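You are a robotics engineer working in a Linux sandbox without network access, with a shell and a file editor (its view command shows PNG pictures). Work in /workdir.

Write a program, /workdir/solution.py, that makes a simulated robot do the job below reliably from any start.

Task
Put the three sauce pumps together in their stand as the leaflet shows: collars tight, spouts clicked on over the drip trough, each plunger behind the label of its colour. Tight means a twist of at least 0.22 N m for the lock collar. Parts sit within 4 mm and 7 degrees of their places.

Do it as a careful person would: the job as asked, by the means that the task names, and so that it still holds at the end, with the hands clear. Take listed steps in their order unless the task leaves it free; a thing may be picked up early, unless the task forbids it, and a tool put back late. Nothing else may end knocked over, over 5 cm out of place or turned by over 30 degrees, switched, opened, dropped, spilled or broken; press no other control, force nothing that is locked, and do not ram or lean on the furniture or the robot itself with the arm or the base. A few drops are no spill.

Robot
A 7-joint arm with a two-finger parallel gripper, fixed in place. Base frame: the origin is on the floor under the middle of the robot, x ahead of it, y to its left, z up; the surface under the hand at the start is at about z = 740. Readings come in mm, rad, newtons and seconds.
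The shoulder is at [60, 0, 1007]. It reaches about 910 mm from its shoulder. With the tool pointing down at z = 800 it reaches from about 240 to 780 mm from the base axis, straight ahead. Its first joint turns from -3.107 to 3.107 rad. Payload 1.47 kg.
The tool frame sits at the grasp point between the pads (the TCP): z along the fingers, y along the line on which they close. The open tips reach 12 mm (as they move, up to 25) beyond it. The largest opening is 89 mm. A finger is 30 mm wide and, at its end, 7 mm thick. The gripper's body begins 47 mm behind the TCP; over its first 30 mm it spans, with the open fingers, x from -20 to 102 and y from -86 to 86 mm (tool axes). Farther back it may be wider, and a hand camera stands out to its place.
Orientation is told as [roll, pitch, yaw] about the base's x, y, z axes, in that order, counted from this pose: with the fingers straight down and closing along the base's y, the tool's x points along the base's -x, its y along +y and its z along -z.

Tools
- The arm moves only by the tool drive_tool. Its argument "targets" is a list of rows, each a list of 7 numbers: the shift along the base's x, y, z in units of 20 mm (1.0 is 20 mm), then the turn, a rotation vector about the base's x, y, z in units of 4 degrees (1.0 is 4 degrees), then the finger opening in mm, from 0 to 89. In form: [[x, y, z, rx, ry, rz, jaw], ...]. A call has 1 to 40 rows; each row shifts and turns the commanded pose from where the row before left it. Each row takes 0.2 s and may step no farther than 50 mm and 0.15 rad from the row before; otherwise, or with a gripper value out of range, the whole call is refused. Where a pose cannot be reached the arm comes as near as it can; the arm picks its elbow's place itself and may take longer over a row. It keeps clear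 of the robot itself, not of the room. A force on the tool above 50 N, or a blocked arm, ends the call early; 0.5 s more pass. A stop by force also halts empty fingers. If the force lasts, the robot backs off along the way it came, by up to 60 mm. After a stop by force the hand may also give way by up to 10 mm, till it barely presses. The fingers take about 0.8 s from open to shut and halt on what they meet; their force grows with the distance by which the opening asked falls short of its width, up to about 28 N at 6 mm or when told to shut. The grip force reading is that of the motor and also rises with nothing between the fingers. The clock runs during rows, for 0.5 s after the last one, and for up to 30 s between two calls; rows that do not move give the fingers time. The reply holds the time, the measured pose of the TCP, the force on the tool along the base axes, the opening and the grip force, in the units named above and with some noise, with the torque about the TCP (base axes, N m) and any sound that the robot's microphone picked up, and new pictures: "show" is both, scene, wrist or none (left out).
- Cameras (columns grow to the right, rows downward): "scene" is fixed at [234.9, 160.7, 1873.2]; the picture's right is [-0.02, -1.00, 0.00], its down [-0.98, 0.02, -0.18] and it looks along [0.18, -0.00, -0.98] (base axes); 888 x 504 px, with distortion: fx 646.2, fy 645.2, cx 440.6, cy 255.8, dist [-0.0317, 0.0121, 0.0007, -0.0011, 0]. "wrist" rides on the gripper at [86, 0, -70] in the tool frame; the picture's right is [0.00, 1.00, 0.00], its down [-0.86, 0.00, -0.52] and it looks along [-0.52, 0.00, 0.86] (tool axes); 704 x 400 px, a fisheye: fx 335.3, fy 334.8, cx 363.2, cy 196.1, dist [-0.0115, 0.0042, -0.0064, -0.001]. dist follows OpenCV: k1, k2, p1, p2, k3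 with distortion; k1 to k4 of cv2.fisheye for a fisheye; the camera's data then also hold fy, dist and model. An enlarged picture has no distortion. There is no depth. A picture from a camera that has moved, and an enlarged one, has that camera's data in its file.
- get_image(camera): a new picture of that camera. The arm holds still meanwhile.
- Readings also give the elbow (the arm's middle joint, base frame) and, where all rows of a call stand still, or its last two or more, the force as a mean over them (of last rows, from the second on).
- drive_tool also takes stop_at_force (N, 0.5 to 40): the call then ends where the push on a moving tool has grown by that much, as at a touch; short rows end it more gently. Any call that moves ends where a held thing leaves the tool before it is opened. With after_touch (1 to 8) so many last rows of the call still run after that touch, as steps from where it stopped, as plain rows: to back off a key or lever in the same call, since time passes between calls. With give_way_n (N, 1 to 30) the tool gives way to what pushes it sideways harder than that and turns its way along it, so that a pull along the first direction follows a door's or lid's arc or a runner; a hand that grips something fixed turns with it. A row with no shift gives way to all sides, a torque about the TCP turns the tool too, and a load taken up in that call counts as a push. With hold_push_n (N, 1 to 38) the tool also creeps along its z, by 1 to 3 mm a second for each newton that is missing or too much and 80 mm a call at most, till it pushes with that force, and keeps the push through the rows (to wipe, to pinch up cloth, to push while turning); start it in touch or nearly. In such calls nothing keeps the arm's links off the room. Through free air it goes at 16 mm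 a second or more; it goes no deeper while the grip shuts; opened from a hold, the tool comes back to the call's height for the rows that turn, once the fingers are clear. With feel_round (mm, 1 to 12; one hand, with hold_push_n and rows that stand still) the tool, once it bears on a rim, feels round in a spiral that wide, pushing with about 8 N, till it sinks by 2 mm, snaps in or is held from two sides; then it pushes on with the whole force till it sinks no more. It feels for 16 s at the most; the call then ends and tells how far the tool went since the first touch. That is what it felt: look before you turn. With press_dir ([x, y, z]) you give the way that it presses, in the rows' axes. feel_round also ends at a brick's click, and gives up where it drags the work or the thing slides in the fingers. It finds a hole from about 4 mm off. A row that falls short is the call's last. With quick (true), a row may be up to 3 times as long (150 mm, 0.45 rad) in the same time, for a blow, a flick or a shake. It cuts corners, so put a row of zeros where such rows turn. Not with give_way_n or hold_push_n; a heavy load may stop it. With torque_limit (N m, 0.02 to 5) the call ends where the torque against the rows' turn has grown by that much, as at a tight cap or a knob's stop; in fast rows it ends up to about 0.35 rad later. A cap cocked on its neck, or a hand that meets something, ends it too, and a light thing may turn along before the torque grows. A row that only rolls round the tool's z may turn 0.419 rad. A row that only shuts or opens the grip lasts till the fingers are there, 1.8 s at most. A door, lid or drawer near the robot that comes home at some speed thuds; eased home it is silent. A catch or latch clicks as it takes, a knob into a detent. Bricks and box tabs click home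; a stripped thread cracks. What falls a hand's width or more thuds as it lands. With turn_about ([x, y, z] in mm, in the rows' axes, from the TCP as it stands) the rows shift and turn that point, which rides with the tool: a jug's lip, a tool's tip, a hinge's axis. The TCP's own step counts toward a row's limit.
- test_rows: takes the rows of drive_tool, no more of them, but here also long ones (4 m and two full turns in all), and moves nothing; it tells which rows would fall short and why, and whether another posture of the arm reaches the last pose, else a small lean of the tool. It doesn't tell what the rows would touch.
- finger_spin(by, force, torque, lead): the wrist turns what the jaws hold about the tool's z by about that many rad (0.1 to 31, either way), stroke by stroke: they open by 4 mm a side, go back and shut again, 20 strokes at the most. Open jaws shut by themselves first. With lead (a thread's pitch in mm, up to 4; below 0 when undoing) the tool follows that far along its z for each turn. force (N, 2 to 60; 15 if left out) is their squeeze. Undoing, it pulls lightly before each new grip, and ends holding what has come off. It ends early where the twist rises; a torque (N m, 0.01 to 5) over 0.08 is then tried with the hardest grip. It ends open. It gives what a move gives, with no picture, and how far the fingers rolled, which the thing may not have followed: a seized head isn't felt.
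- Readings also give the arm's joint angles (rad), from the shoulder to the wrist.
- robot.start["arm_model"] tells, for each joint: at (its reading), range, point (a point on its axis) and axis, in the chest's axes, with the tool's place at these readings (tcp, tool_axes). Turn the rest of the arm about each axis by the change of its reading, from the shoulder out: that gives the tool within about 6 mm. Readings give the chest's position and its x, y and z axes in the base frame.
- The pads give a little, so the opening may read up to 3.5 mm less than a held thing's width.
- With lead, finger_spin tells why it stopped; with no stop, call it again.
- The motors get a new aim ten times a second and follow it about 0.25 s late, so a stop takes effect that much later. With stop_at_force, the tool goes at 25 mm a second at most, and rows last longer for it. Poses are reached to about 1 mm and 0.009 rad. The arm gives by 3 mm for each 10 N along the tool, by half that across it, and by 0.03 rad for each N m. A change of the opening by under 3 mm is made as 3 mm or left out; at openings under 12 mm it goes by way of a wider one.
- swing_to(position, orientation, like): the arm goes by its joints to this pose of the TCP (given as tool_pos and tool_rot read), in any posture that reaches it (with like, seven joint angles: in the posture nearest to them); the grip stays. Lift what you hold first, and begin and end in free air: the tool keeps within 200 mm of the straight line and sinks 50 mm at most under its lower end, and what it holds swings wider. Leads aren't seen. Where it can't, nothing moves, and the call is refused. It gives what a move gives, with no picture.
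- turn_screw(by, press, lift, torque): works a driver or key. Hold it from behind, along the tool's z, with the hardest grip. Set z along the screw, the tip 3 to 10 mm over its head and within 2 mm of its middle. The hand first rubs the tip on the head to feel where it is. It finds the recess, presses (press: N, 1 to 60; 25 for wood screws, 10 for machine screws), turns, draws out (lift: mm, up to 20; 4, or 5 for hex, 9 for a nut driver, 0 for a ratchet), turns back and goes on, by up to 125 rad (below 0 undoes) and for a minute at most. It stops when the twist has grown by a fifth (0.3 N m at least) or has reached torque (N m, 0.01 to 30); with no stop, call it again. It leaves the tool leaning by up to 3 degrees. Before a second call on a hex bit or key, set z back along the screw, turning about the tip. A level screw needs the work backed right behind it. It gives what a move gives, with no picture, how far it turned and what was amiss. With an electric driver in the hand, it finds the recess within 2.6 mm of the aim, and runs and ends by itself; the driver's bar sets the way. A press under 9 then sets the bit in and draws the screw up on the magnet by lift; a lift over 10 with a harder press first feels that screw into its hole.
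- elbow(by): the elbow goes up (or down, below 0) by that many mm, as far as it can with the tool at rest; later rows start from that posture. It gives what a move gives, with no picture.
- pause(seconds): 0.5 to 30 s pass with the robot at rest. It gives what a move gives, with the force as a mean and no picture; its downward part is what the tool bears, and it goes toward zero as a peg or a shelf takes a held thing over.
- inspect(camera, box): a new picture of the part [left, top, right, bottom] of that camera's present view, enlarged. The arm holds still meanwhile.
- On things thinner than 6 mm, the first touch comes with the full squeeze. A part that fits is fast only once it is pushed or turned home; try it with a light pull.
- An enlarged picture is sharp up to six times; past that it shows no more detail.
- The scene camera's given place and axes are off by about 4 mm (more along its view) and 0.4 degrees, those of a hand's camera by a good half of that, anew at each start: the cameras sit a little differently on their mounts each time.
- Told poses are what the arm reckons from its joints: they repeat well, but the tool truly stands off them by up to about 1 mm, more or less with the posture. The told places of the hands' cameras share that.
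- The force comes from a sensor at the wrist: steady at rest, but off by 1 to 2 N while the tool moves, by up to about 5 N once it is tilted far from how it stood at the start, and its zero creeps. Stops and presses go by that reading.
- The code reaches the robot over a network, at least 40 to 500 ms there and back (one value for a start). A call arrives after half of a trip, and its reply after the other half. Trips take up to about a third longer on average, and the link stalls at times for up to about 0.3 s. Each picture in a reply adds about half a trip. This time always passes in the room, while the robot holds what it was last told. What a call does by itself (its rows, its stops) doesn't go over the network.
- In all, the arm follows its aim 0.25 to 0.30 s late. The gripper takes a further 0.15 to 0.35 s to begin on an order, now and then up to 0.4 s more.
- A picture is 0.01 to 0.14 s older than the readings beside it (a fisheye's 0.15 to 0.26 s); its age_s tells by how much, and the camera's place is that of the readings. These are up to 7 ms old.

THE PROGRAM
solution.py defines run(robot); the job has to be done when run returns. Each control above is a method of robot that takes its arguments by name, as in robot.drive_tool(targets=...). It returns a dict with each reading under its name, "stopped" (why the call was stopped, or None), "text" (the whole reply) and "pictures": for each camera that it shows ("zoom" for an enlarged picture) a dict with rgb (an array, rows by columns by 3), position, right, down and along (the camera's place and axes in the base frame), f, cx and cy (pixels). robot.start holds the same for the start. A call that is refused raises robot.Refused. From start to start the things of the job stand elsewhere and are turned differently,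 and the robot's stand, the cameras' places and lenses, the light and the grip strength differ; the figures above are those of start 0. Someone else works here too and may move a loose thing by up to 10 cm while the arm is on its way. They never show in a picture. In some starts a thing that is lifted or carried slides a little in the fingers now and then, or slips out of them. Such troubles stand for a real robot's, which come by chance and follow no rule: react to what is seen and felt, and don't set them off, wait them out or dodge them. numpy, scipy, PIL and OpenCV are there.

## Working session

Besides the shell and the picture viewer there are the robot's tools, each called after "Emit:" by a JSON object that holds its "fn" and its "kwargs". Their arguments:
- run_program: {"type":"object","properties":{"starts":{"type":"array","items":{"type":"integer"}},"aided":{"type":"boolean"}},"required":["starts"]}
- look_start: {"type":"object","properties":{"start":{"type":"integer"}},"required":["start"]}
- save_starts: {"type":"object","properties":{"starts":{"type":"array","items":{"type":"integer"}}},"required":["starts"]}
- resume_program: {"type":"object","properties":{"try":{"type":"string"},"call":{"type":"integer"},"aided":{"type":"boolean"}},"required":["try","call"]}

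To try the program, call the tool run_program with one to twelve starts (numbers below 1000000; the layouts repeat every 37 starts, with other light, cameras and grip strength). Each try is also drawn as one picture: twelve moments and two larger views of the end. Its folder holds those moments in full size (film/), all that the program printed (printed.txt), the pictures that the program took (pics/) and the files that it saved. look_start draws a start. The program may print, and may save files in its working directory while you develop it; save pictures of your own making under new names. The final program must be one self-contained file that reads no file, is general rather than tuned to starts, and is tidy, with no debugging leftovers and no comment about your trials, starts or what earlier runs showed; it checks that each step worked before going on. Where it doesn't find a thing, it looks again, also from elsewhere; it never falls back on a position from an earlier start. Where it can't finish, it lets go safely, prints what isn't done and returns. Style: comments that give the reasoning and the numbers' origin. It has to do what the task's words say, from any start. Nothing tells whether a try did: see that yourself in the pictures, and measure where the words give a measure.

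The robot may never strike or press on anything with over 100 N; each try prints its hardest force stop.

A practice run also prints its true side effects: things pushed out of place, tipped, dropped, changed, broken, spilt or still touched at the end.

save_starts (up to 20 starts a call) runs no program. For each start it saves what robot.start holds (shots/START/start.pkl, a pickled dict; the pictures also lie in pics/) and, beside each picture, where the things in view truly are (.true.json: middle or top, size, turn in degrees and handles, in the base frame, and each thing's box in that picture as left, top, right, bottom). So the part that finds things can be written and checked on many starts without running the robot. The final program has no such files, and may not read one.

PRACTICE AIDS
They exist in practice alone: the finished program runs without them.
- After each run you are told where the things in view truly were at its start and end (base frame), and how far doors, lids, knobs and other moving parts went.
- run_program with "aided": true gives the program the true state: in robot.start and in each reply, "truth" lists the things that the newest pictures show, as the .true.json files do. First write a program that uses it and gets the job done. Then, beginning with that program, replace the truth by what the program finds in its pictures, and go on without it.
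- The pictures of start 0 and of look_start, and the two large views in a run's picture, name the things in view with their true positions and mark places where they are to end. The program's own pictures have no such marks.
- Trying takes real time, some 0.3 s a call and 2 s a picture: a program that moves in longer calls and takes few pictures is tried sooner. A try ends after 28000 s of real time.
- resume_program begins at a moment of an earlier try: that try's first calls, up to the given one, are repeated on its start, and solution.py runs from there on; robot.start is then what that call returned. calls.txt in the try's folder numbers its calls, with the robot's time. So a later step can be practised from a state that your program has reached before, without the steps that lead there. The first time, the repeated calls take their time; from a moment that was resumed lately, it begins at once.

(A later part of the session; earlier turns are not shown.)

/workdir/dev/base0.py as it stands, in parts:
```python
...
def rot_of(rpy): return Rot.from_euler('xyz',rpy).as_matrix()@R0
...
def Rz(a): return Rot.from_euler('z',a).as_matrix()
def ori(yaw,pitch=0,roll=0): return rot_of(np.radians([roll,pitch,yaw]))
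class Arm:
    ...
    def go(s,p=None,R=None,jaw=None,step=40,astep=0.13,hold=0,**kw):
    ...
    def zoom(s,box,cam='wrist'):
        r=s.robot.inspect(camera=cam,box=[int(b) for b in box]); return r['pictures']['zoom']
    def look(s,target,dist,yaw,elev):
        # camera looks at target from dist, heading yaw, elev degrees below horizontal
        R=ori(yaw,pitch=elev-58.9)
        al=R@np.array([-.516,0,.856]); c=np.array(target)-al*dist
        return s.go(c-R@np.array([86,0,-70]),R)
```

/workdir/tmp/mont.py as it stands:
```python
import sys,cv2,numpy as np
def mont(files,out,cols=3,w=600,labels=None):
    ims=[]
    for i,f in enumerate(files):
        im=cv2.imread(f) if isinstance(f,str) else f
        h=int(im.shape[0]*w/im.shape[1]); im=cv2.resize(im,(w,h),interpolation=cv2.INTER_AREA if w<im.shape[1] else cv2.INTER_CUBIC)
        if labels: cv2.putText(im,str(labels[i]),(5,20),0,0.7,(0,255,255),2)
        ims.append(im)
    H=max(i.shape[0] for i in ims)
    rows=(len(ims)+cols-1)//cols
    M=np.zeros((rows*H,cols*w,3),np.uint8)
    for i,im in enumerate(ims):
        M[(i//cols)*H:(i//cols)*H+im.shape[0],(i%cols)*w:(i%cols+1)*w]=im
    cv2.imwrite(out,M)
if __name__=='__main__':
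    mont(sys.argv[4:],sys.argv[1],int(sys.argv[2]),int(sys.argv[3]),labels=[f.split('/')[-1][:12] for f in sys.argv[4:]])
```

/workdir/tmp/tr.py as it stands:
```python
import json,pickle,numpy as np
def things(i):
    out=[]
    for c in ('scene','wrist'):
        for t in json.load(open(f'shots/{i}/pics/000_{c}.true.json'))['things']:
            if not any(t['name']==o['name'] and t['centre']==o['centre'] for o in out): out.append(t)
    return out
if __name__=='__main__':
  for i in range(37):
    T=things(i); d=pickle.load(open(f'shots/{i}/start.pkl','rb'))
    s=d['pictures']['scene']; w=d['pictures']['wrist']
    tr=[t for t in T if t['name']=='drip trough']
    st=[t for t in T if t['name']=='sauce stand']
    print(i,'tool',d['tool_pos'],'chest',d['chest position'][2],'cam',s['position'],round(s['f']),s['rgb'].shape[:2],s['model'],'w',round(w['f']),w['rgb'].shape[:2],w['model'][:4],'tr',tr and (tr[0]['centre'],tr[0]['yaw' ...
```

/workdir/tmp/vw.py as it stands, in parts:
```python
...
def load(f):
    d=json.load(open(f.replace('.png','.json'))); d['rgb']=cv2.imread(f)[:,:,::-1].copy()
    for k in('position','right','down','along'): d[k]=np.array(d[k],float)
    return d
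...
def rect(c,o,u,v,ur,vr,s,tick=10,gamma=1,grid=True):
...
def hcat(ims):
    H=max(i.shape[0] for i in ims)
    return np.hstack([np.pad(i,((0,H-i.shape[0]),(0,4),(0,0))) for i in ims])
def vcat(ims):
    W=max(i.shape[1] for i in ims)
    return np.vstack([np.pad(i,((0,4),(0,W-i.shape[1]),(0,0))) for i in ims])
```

View /workdir/tmp/m1.png

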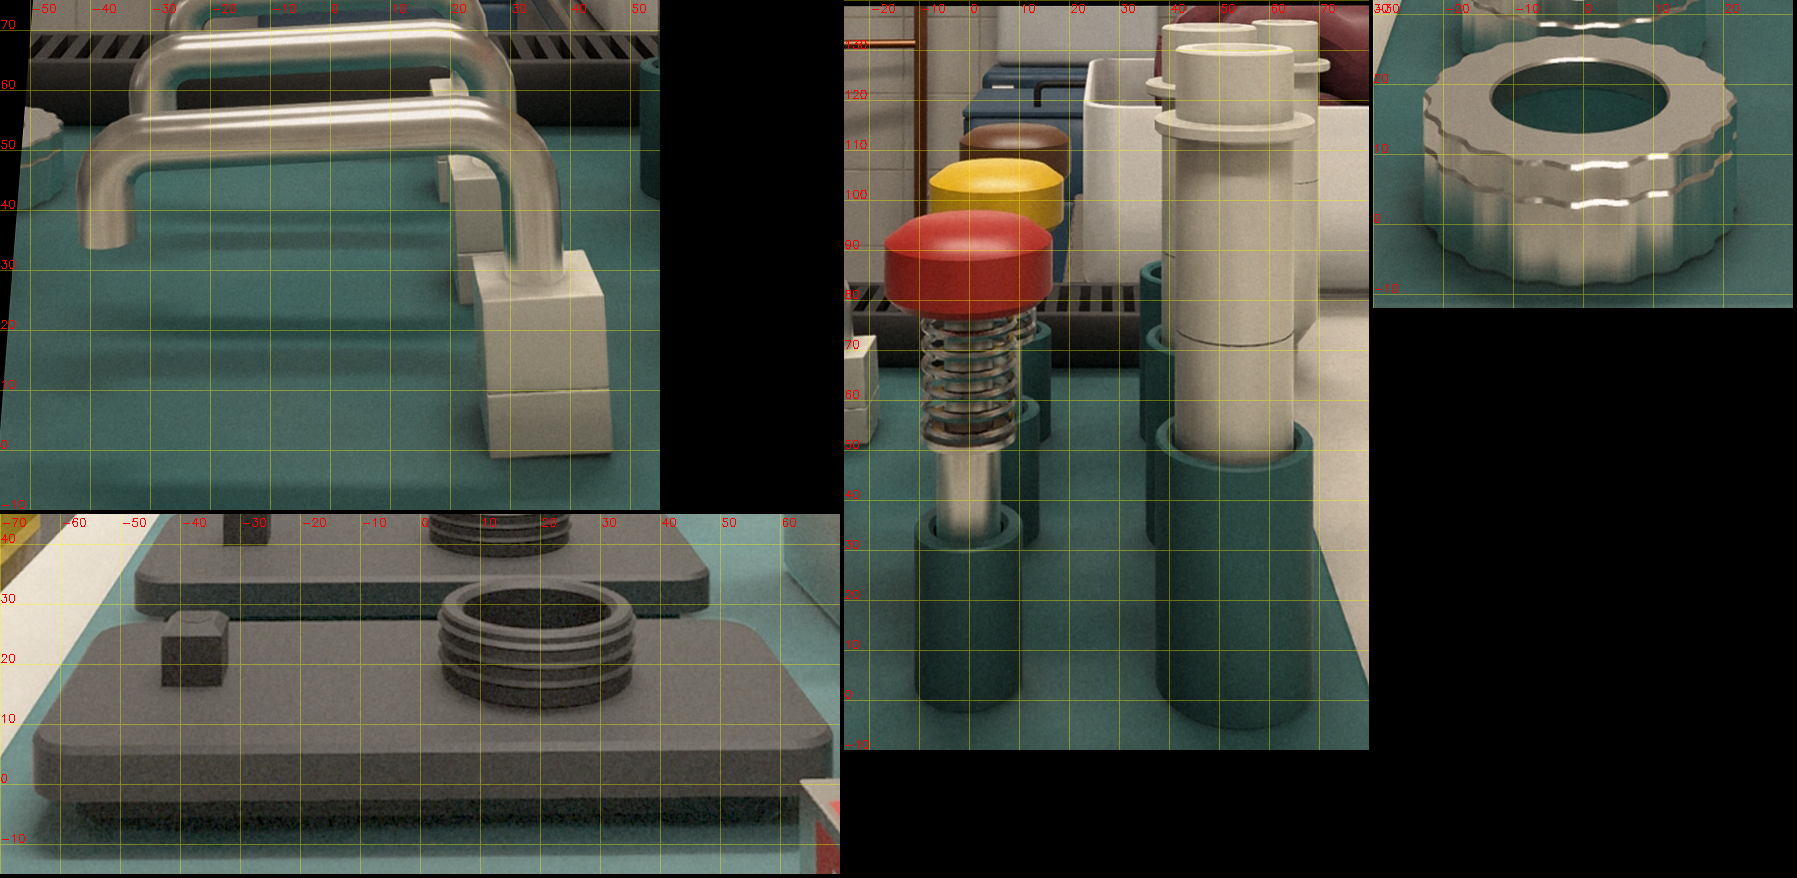

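```bash
cd /workdir; python3 - <<'E'
import sys; sys.path.insert(0,'tmp')
from vw import *
L=lambda n:load(f'runs/007_start0/pics/{n:03d}_zoom.png')
X,Y,Z=np.eye(3)
t=np.radians(4); u=np.array([np.cos(t),np.sin(t),0]); v=np.array([-np.sin(t),np.cos(t),0])
a=rect(L(22),(495,140,778),-v,u,(-150,150),(-120,120),3.6)
b=rect(L(46),(495,140,740)-v*140,u,Z,(-120,120),(-10,90),3.6)
cv2.imwrite('tmp/m1.png',hcat([a,b]))
E
```

```text
(no output)
```

View /workdir/tmp/m1.png

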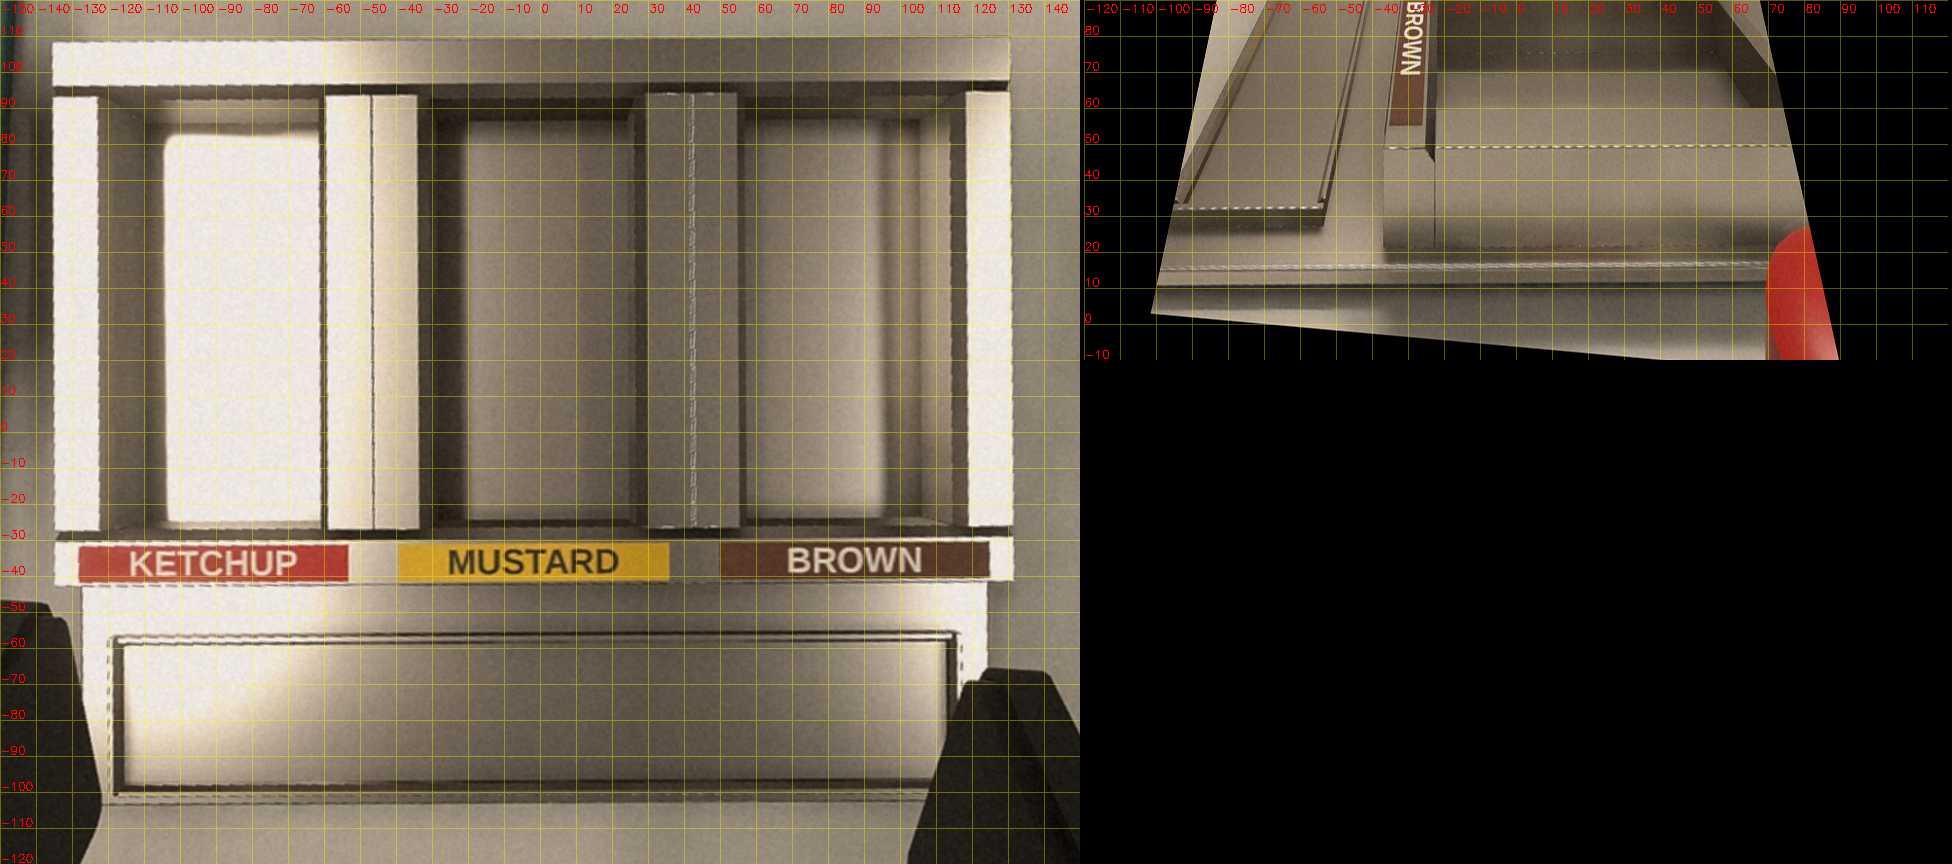

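```bash
cd /workdir; cat >> dev/base0.py <<'E'
def proj(c,P):
    P=np.asarray(P,float)-c['position']; x,y,z=P@c['right'],P@c['down'],P@c['along']
    m=c.get('model')
    if m=='fisheye':
        r=np.hypot(x,y)+1e-9; t=np.arctan2(r,z); k=c['dist']; td=t*(1+k[0]*t**2+k[1]*t**4+k[2]*t**6+k[3]*t**8)
        a,b=x/r*td,y/r*td
    else:
        a,b=x/z,y/z
        if m=='radial':
            k1,k2,p1,p2,k3=c['dist']; r2=a*a+b*b; g=1+k1*r2+k2*r2*r2+k3*r2**3
            a,b=a*g+2*p1*a*b+p2*(r2+2*a*a),b*g+p1*(r2+2*b*b)+2*p2*a*b
    return np.stack([c['f']*a+c['cx'],c.get('fy',c['f'])*b+c['cy']],-1)
E
cat > dev/t.py <<'E'
def run(robot):
    a=Arm(robot); sc=robot.start['pictures']['scene']; log=[]
    def shot(back,h):
        a.go(hold=6)
        q=proj(sc,a.p-a.R[:,2]*back)
        z=a.zoom([q[0]-h*1.76,q[1]-h,q[0]+h*1.76,q[1]+h],'scene')
        log.append((a.p.copy(),a.R.copy(),a.r['grip_width'])); print(a.r['tool_pos'],a.r['tool_rot'],a.r['grip_width'],a.r['joint angles'])
    a.go([460,-100,1100],ori(90))
    a.go([460,0,1100],ori(180))
    a.go([460,160,1150],ori(180,45))
    a.go([460,160,1200],ori(180,75))
    for j in (89,60,45,24,0):
        a.go(jaw=j); shot(70,100)
    a.go(R=a.R@Rz(np.pi/2))
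    a.go(jaw=89); shot(90,130)
    a.go(jaw=24); shot(20,50)
    a.go(R=a.R@Rz(-np.pi/2))
    for j in (89,60,45,24):
        a.go(jaw=j,hold=6); a.zoom([363-170,300-170,363+170,300+170]); log.append((a.p.copy(),a.R.copy(),a.r['grip_width']))
    pickle.dump(log,open('log.pkl','wb'))
E
cat dev/base0.py dev/t.py > solution.py
```

```text
(no output)
```

Emit:
{"fn": "run_program", "kwargs": {"starts": [0], "aided": true}}

```text
start 0: the program crashed; ended at 47 s after 29 calls; force stops 0; side effects: none; picture: runs/008_start0/film.png
truly, at the start (base frame, mm): sauce stand middle [495.0, 140.0, 759.0], turned -86.0 degrees; sauce jar middle [618.0, 544.0, 803.0], turned 1.0 degrees; sauce jar middle [549.0, 440.0, 803.0], turned -89.0 degrees; sauce jar middle [551.0, 352.0, 803.0], turned -89.0 degrees; pump lid middle [399.0, 437.0, 761.0], turned -89.0 degrees; pump lid middle [397.0, 525.0, 761.0], turned -89.0 degrees; pump barrel middle [602.0, -83.0, 812.0], turned -90.0 degrees; red plunger middle [548.0, -83.0, 794.0], turned -90.0 degrees; pump barrel middle [602.0, -145.0, 812.0], turned -90.0 degrees; yellow plunger middle [548.0, -145.0, 794.0], turned -90.0 degrees; pump lid middle [401.0, 349.0, 761.0], turned -89.0 degrees; pump barrel middle [641.0, -280.0, 804.0], turned -95.0 degrees; brown plunger middle [548.0, -207.0, 794.0], turned -90.0 degrees; drip trough middle [480.0, -282.0, 758.0], turned 0.0 degrees; lock collar middle [367.0, -83.0, 756.0], turned -90.0 degrees; pump spout middle [459.0, -83.0, 776.0], turned -90.0 degrees
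truly, at the end (base frame, mm): sauce stand middle [495.0, 140.0, 759.0], turned -86.0 degrees; sauce jar middle [618.0, 544.0, 803.0], turned 1.0 degrees; sauce jar middle [549.0, 440.0, 803.0], turned -89.0 degrees; sauce jar middle [551.0, 352.0, 803.0], turned -89.0 degrees; pump lid middle [399.0, 437.0, 761.0], turned -89.0 degrees; pump lid middle [397.0, 525.0, 761.0], turned -89.0 degrees; pump barrel middle [602.0, -83.0, 812.0], turned -90.0 degrees; red plunger middle [548.0, -83.0, 794.0], turned -90.0 degrees; pump barrel middle [602.0, -145.0, 812.0], turned -90.0 degrees; yellow plunger middle [548.0, -145.0, 794.0], turned -90.0 degrees; pump lid middle [401.0, 349.0, 761.0], turned -89.0 degrees; pump barrel middle [641.0, -280.0, 804.0], turned -95.0 degrees; brown plunger middle [548.0, -207.0, 794.0], turned -90.0 degrees; drip trough middle [480.0, -282.0, 758.0], turned 0.0 degrees; lock collar middle [367.0, -83.0, 756.0], turned -90.0 degrees; pump spout middle [459.0, -83.0, 776.0], turned -90.0 degrees
[460.0, 160.1, 1201.2] [-0.005, 1.309, 3.133] 88.9 [-0.197, -0.946, 0.534, 2.686, -0.253, 0.056, 0.7]
[460.0, 160.1, 1201.2] [-0.005, 1.309, 3.133] 60.1 [-0.197, -0.946, 0.534, 2.686, -0.253, 0.056, 0.7]
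[460.0, 160.1, 1201.2] [-0.005, 1.309, 3.133] 44.6 [-0.197, -0.946, 0.534, 2.686, -0.253, 0.056, 0.7]
[460.0, 160.1, 1201.2] [-0.005, 1.309, 3.133] 24.1 [-0.197, -0.946, 0.534, 2.686, -0.253, 0.056, 0.7]
[460.0, 160.1, 1201.2] [-0.005, 1.309, 3.133] 0.0 [-0.197, -0.946, 0.534, 2.686, -0.253, 0.056, 0.7]
STOP stopped in row 6: the arm was blocked (arm near the robot's body); the commanded pose is now the measured one
[459.9, 160.3, 1200.8] [-1.056, 1.014, 2.021] 88.9 [-0.204, -0.949, 0.552, 2.691, -0.173, 0.049, 1.127]
[459.9, 160.3, 1200.8] [-1.056, 1.014, 2.021] 24.1 [-0.204, -0.949, 0.552, 2.691, -0.173, 0.049, 1.127]
Traceback (most recent call last):
  File "solution.py", line 62, in run
    a.go(jaw=j,hold=6); a.zoom([363-170,300-170,363+170,300+170]); log.append((a.p.copy(),a.R.copy(),a.r['grip_width']))
                        ~~~~~~^^^^^^^^^^^^^^^^^^^^^^^^^^^^^^^^^^^
  File "solution.py", line 26, in zoom
    r=s.robot.inspect(camera=cam,box=[int(b) for b in box]); return r['pictures']['zoom']
Refused: 470 is not a number from 0 to 400
```

```bash
cd /workdir; ls runs/008_start0/pics runs/008_start0/film | tr '\n' ' '; python3 tmp/mont.py tmp/m1.png 3 640 $(ls runs/008_start0/pics/*zoom.png) $(ls runs/008_start0/film/* | tail -2)
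```

```text
runs/008_start0/film: 00_0s.png 01_7s.png 02_7s.png 03_12s.png 04_18s.png 05_24s.png 06_24s.png 07_30s.png 08_36s.png 09_44s.png 10_44s.png 11_47s.png  runs/008_start0/pics: 000_scene.json 000_scene.png 000_wrist.json 000_wrist.png 009_zoom.json 009_zoom.png 013_zoom.json 013_zoom.png 016_zoom.json 016_zoom.png 020_zoom.json 020_zoom.png 024_zoom.json 024_zoom.png 029_zoom.json 029_zoom.png 032_zoom.json 032_zoom.png 
```

View /workdir/tmp/m1.png

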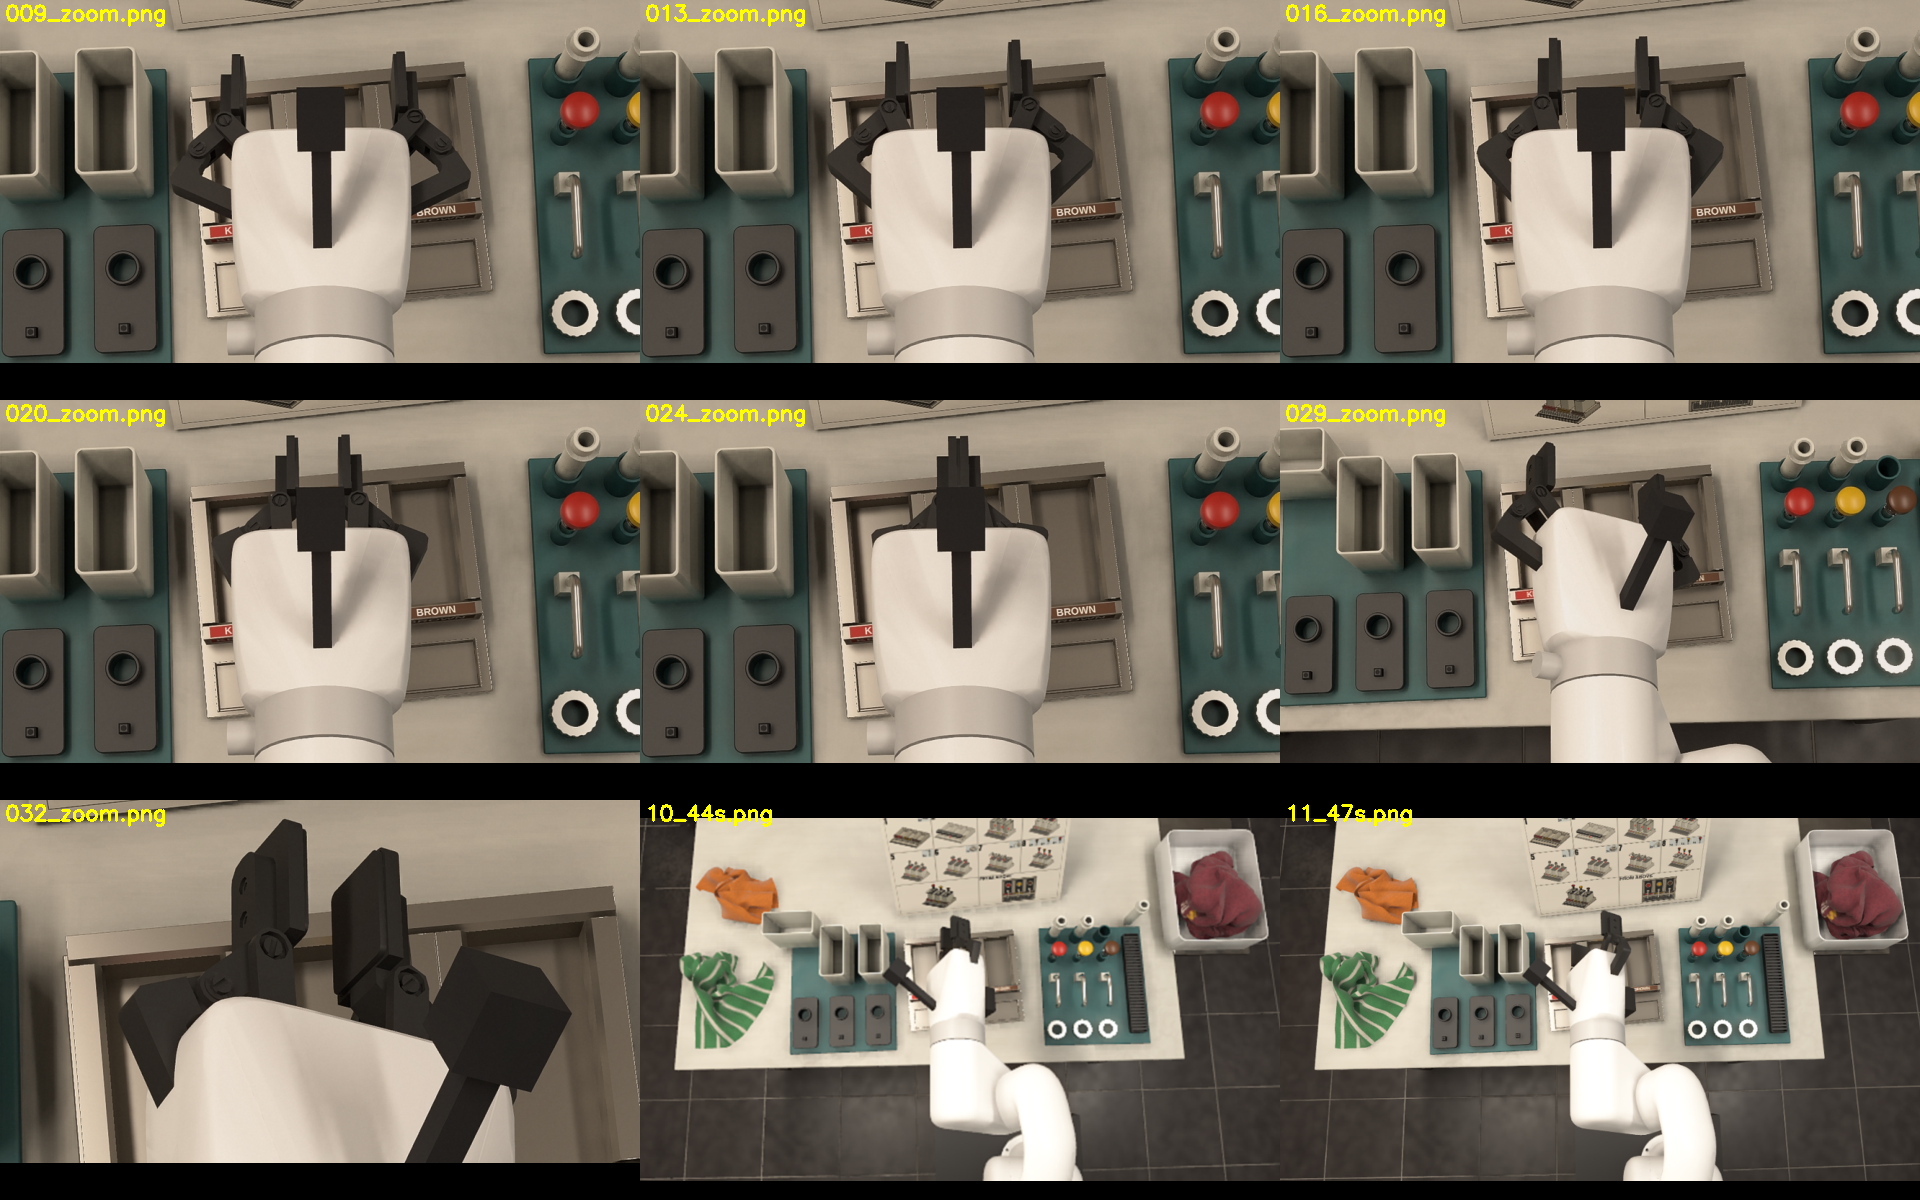

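```bash
cd /workdir; python3 - <<'E'
import sys; sys.path.insert(0,'tmp'); sys.path.insert(0,'dev')
from vw import *
from base0 import rot_of
L=lambda n:load(f'runs/008_start0/pics/{n:03d}_zoom.png')
R=rot_of([-0.005, 1.309, 3.133]); p=np.array([460.0, 160.1, 1201.2])
ims=[rect(L(n),p,-R[:,1],R[:,2],(-95,95) if n==9 else (-20,80),(-120,35),3.2,gamma=.55) for n in (9,13,16,20,24)]
cv2.imwrite('tmp/m1.png',hcat(ims))
E
```

```text
(no output)
```

View /workdir/tmp/m1.png

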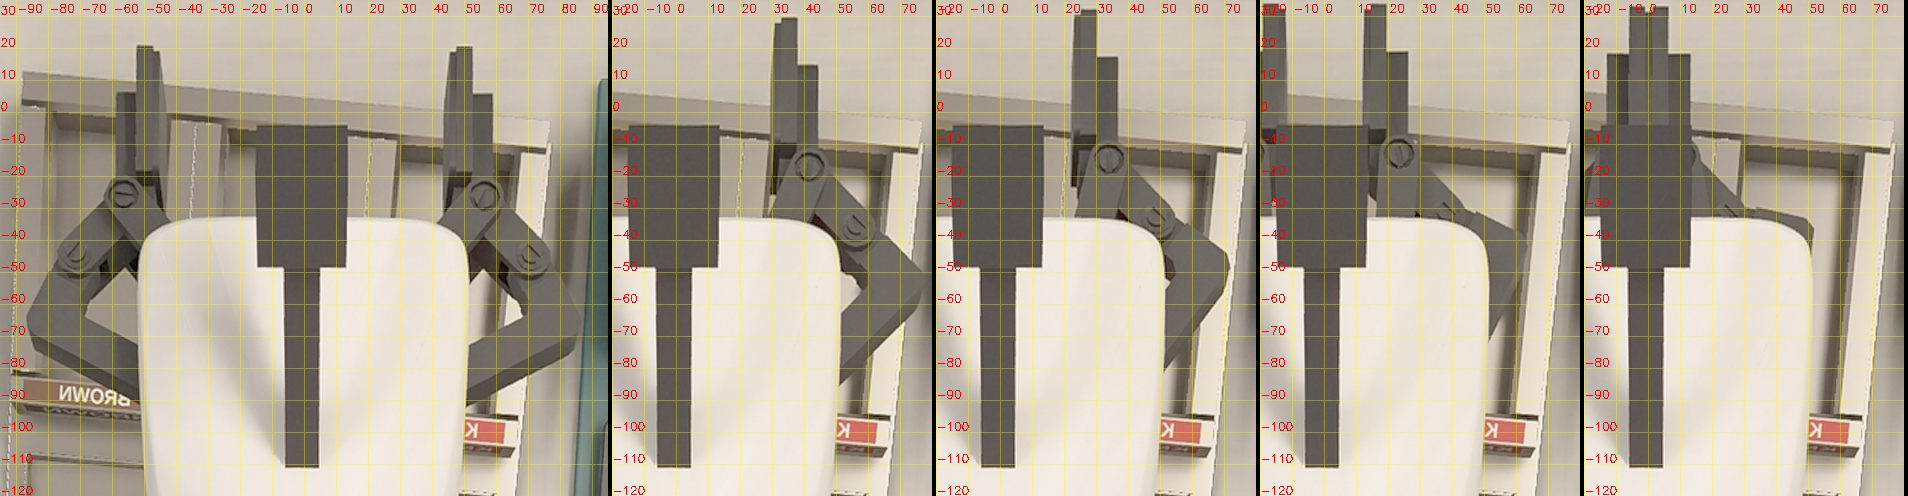

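```bash
cd /workdir; python3 - <<'E'
import sys; sys.path.insert(0,'tmp'); sys.path.insert(0,'dev')
from vw import *
from tr import *
from base0 import rot_of
np.set_printoptions(precision=4,suppress=True,linewidth=200)
ims=[];ms=[]
for i in range(37):
    d=pickle.load(open(f'shots/{i}/start.pkl','rb')); w=d['pictures']['wrist']
    R=rot_of(d['tool_rot']); p=np.array(d['tool_pos'])
    if i<8: print(i,R.T@(w['position']-p),R.T@w['right'],R.T@w['along'],w['f'],w['fy'],w['cx'],w['cy'],w['dist'])
    if i<6: ims.append(cv2.resize(w['rgb'][235:330,160:280,::-1],None,fx=2.6,fy=2.6,interpolation=cv2.INTER_CUBIC))
    if i in (0,2,4,19,25,27,34,24):
        T=things(i); tr=[t for t in T if t['name']=='drip trough'][0]
        a=np.radians(0 if abs(tr['yaw'])<10 else 45)
        Rb=np.array([[np.cos(a),-np.sin(a),0],[np.sin(a),np.cos(a),0],[0,0,1]])
        off=np.round(((Rb.T@np.array(tr['centre']))[:2]-np.array([480,-282]))/50)*50
        ms.append(rect(d['pictures']['scene'],Rb@np.array([*off,740]),-Rb[:,1],Rb[:,0],(-450,500),(450,1000),1.0,tick=50))
cv2.imwrite('tmp/m1.png',vcat([hcat(ims)]+[hcat(ms[k:k+2]) for k in (0,2,4)]))
E
```

```text
0 [ 84.9   0.8 -71.5] [-0.0007  1.     -0.0006] [-0.5164  0.0002  0.8564] 335.3 334.8 363.2 196.1 [-0.0115  0.0042 -0.0064 -0.001 ]
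1 [ 86.8   0.9 -71.3] [-0.0006  1.      0.    ] [-0.5167 -0.0003  0.8562] 335.3 334.8 363.2 196.1 [-0.0115  0.0042 -0.0064 -0.001 ]
2 [ 85.6  -1.7 -72. ] [0.0006 1.     0.0007] [-0.5171 -0.0003  0.8559] 335.3 334.8 363.2 196.1 [-0.0115  0.0042 -0.0064 -0.001 ]
3 [ 86.6   1.  -71.6] [ 0.0006  1.     -0.0016] [-0.5177  0.0016  0.8556] 335.3 334.8 363.2 196.1 [-0.0115  0.0042 -0.0064 -0.001 ]
4 [ 84.5  -0.9 -71.8] [-0.0006  1.     -0.0008] [-0.5158  0.0004  0.8567] 335.3 334.8 363.2 196.1 [-0.0115  0.0042 -0.0064 -0.001 ]
5 [ 84.6  -0.6 -71.6] [-0.001   1.     -0.0008] [-0.5156  0.0001  0.8568] 335.3 334.8 363.2 196.1 [-0.0115  0.0042 -0.0064 -0.001 ]
6 [ 84.1      0.5436 -71.7991] [-0.0014  1.      0.0003] [-0.5182 -0.001   0.8553] 335.3 334.8 363.2 196.1 [-0.0115  0.0042 -0.0064 -0.001 ]
7 [ 85.5  -1.3 -71.4] [ 0.0014  1.     -0.001 ] [-0.5169  0.0015  0.8561] 335.3 334.8 363.2 196.1 [-0.0115  0.0042 -0.0064 -0.001 ]
```

View /workdir/tmp/m1.png

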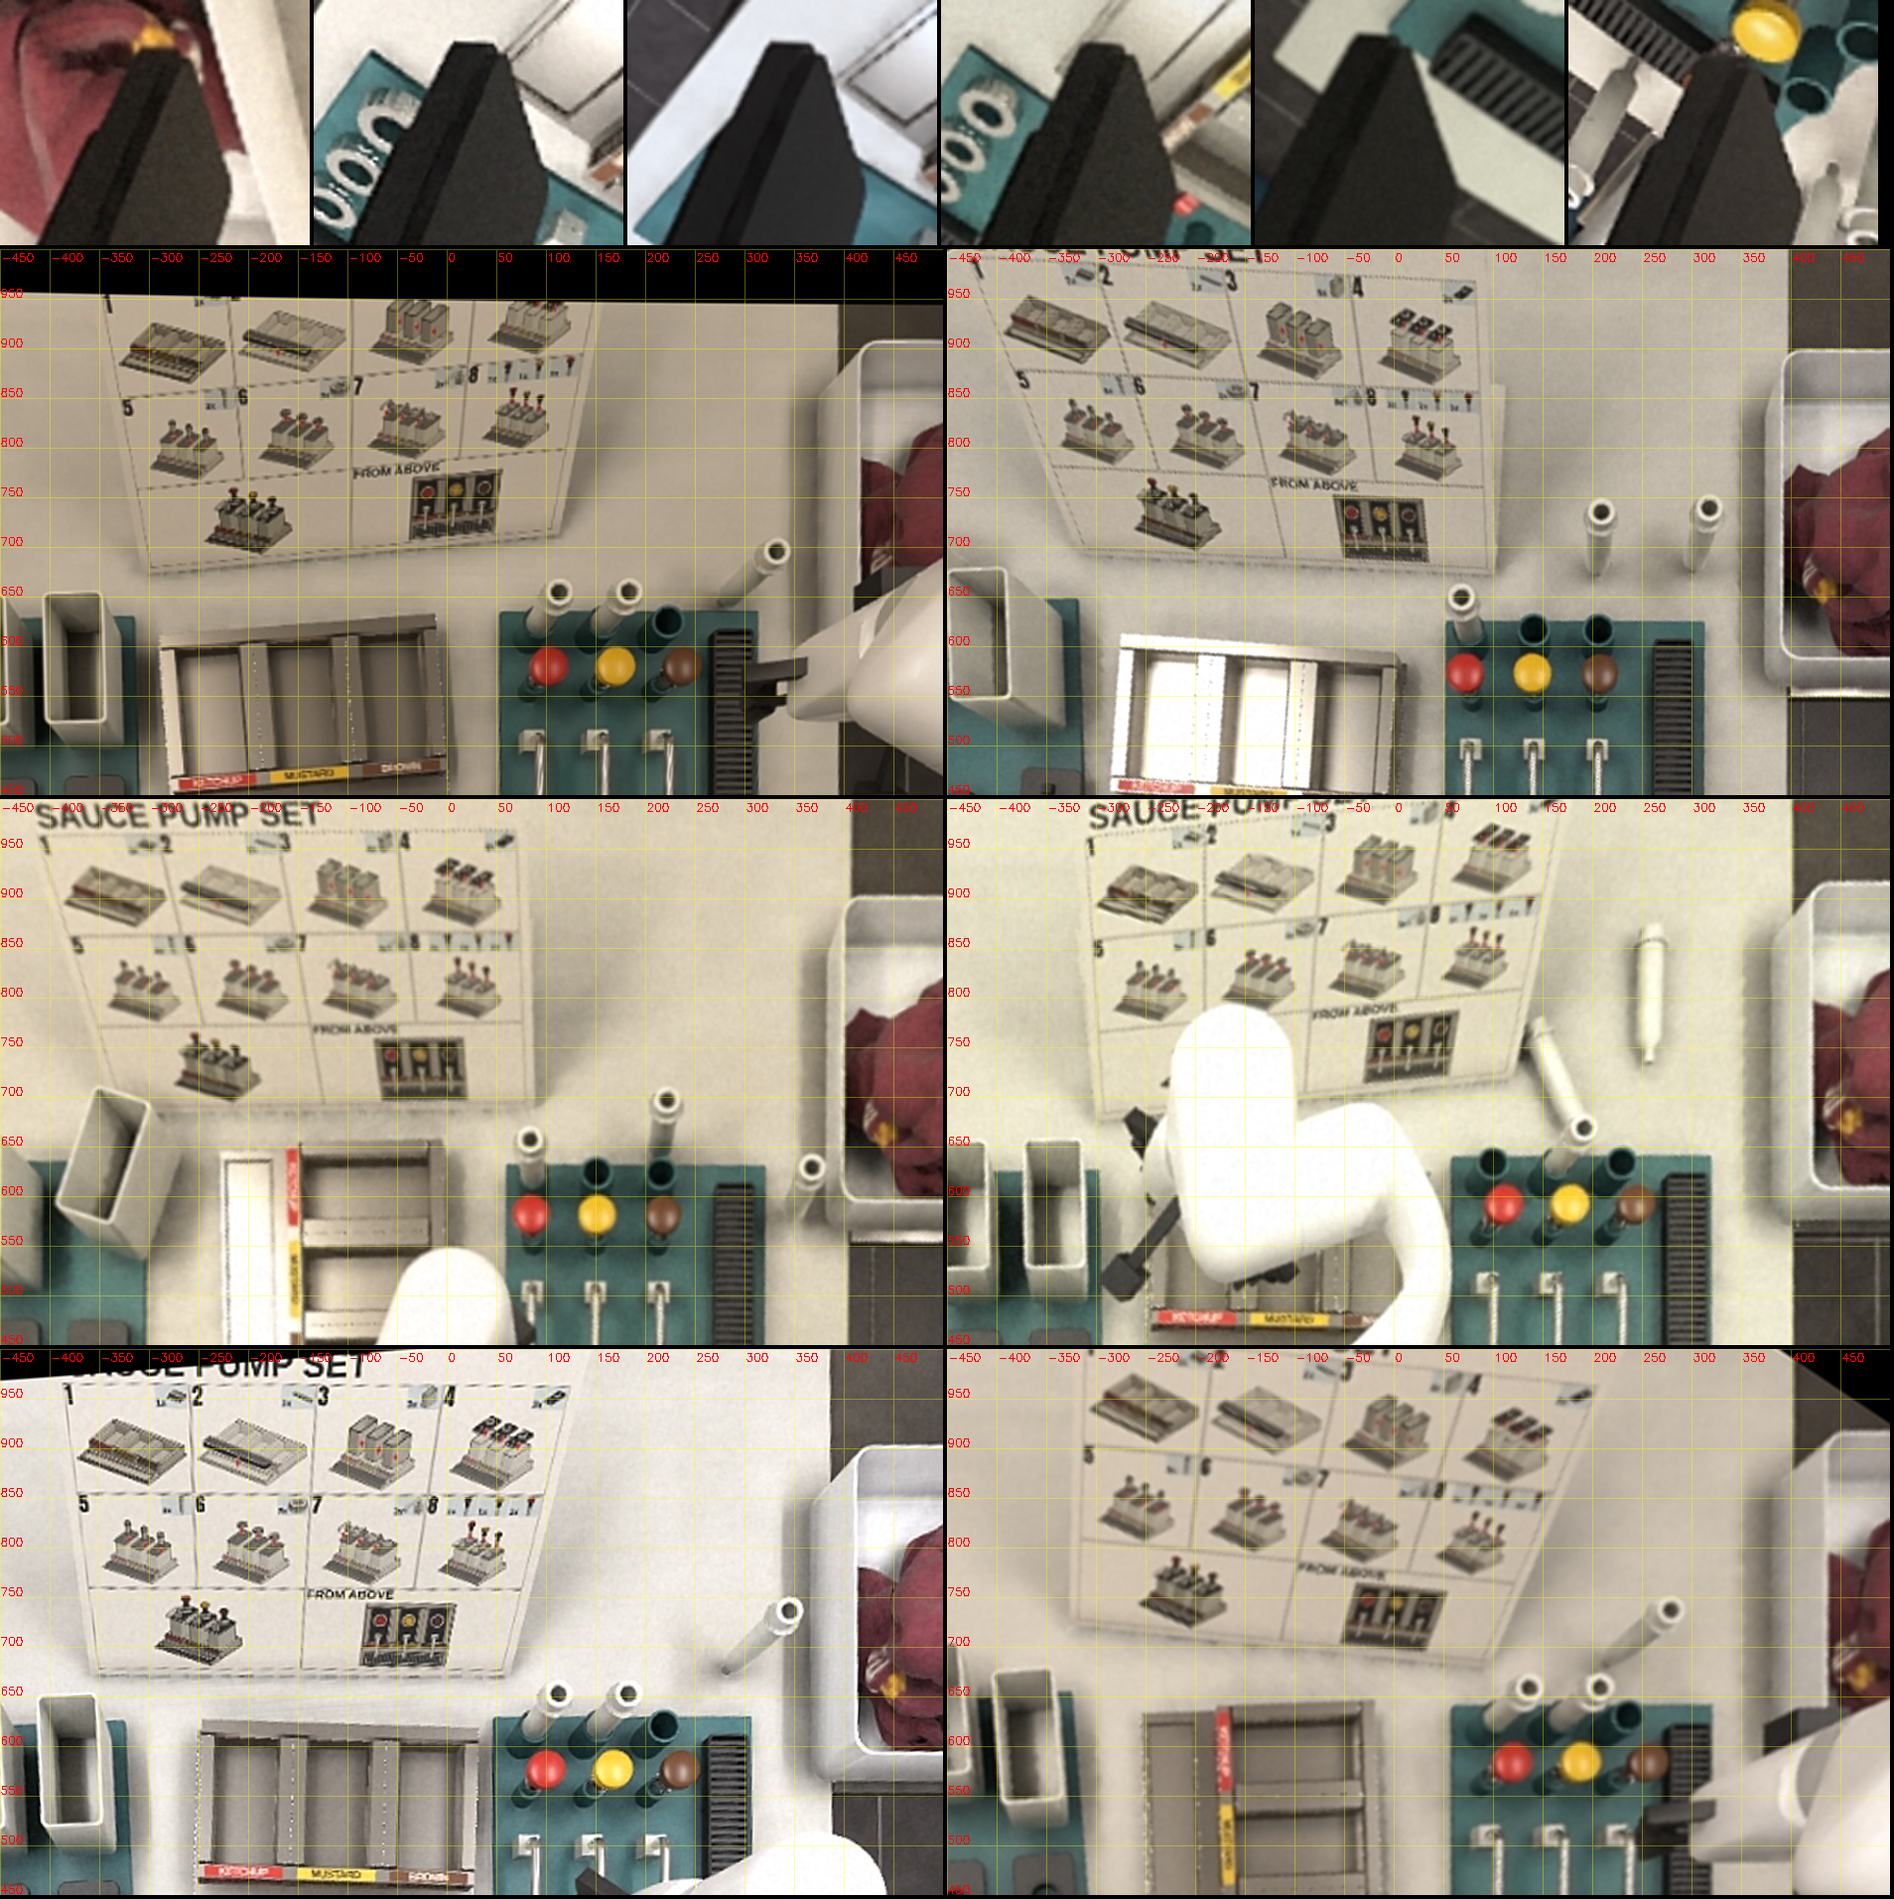

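```bash
cd /workdir; mkdir -p src; cat > src/10_geometry.py <<'E'
import itertools

import cv2
import numpy as np
from scipy.spatial.transform import Rotation

# ---------------------------------------------------------------------------------------------
# Geometry. Lengths are in mm, and a pose is a 4 x 4 matrix in the base frame unless said so.
# ---------------------------------------------------------------------------------------------

X, Y, Z = np.eye(3)
DOWN = np.diag([-1.0, 1.0, -1.0])       # the tool's axes when it reads [0, 0, 0]
inv, norm, rad = np.linalg.inv, np.linalg.norm, np.radians


def unit(v):
    return v / np.maximum(norm(v, axis=-1, keepdims=True), 1e-9)


def turn(axis, degrees=None):
    """Rotation matrix of a rotation vector, or of an axis and an angle in degrees."""
    vector = np.asarray(axis, float) * (1.0 if degrees is None else rad(degrees))
    return Rotation.from_rotvec(vector).as_matrix()


def rotvec(R):
    return Rotation.from_matrix(R).as_rotvec()


def swing(a, b):
    """The smallest rotation that takes direction a to direction b."""
    c = np.cross(a, b)
    return turn(unit(c) * np.arctan2(norm(c), np.dot(a, b)))


def angle(a, b):
    return np.degrees(np.arctan2(norm(np.cross(a, b)), np.dot(a, b)))


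def pose(p=(0, 0, 0), R=np.eye(3)):
    T = np.eye(4)
    T[:3, :3], T[:3, 3] = R, p
    return T


def nudge(v):
    """Pose of a small shift v[:3] and turn v[3:]."""
    return pose(v[:3], turn(v[3:]))


def shifted(T, d):
    return pose(T[:3, 3] + d, T[:3, :3])


def apply(T, points):
    return np.asarray(points, float) @ T[:3, :3].T + T[:3, 3]


def heading(v):
    return np.degrees(np.arctan2(v[1], v[0]))


def wrap(degrees):
    return (degrees + 180.0) % 360.0 - 180.0


class Solid:
    """A box, or a cylinder about its own z, for clearances and for what hides what."""

    def __init__(self, T, half, is_round=False):
        self.T, self.half, self.is_round = T, np.asarray(half, float), is_round

    def at(self, T):
        return Solid(T @ self.T, self.half, self.is_round)

    def local(self, points):
        return (points - self.T[:3, 3]) @ self.T[:3, :3]

    def distance(self, points):
        p = self.local(points)
        if self.is_round:
            d = np.stack([np.hypot(p[..., 0], p[..., 1]), np.abs(p[..., 2])], -1) - self.half[1:]
        else:
            d = np.abs(p) - self.half
        return norm(np.maximum(d, 0), axis=-1) + np.minimum(d.max(-1), 0)

    def hides(self, points, eye, grow):
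        """Which of the points lie behind this solid, grown by that much, as seen from the eye."""
        o = self.local(eye)
        d = self.local(points) - o
        d[np.abs(d) < 1e-9] = 1e-9
        half = np.maximum(self.half + grow, 0.05)
        a, b = (-half - o) / d, (half - o) / d
        first, last = np.minimum(a, b).max(1), np.maximum(a, b).min(1)
        if self.is_round:
            dd, od = (d[:, :2] ** 2).sum(1), d[:, :2] @ o[:2]
            square = od ** 2 - dd * (o[:2] @ o[:2] - half[0] ** 2)
            root = np.sqrt(np.maximum(square, 0))
            first = np.maximum(first, (-od - root) / dd)
            last = np.minimum(last, (-od + root) / dd)
        return (first < last) & (first < 1) & (last > 0)


def box(x, y, z):
    """Solid between the given (low, high) bounds."""
    low, high = np.array([x, y, z], float).T
    return Solid(pose((low + high) / 2), np.abs(high - low) / 2)


def cylinder(a, b, radius):
    a, b = np.asarray(a, float), np.asarray(b, float)
    return Solid(pose((a + b) / 2, swing(Z, unit(b - a))), (radius, radius, norm(b - a) / 2), True)


def distance(solids, points):
    return np.min([s.distance(points) for s in solids] + [np.full(points.shape[:-1], 1e4)], axis=0)

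E
cat > dev/t.py <<'E'
def run(robot):
    a=Arm(robot)
    print(robot.test_rows(targets=[[10,0,0,0,0,0,89],[15,0,0,0,0,0,89],[0,0,0,0,0,-20,89],[0,0,0,0,0,-20,89]]))
    def shot(tg,d,yaw,el,half=60):
        r=a.look(tg,d,yaw,el)
        a.go(hold=2)
        a.zoom([363-half,196-half,363+half,196+half])
        print(a.r['tool_pos'],a.r['tool_rot'],a.r['joint angles'])
    a.go([440,-25,1080],ori(60))
    S=np.array([440,-25,765.])
    for yaw in (60,120,180,240,300):
        a.go([440,-25,1060],ori(yaw))
        shot(S,330,yaw,59,150)
    a.go([440,-25,1060],ori(180))
    shot(S,330,180,89,150)
    for o in ((30,88),(30,-88),(-80,88),(-80,-88)):
        shot(S+[*o,0],230,180,89,120)
    shot(S,260,180,65,170)
    a.go([400,250,1060],ori(200))
    Lp=np.array([355,285,765.])
    for yaw,el in ((90,59),(150,59),(210,89),(270,59),(330,59)):
        a.go([355,285,1000],ori(yaw))
        shot(Lp,220,yaw,el,110)
    a.go([400,250,1060],ori(200))
    shot([505,285,850],220,200,89,120)
    shot([505,285,820],300,200,59,100)
    a.go([450,0,1150],ori(180))
    shot([750,-25,880],420,180,125,199-3)
    a.go([450,-200,1150],ori(180))
    shot([750,-25,880],480,205,125,196)
    a.go([450,-400,1150],ori(140))
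    shot([650,-600,850],400,140,110,196)
    shot([430,-432,768],330,140,89,140)
    shot([409,-295,780],220,140,89,100)
    shot([317,-295,764],200,140,89,60)
    shot([498,-295,840],200,140,89,60)
    shot([552,-295,877],180,140,89,60)
    a.go([450,-300,1100],ori(140))
    a.go([450,-200,1100],ori(30))
    shot([550,-560,850],450,30,59,196)
E
cat dev/base0.py dev/t.py > solution.py
```

```text
(no output)
```

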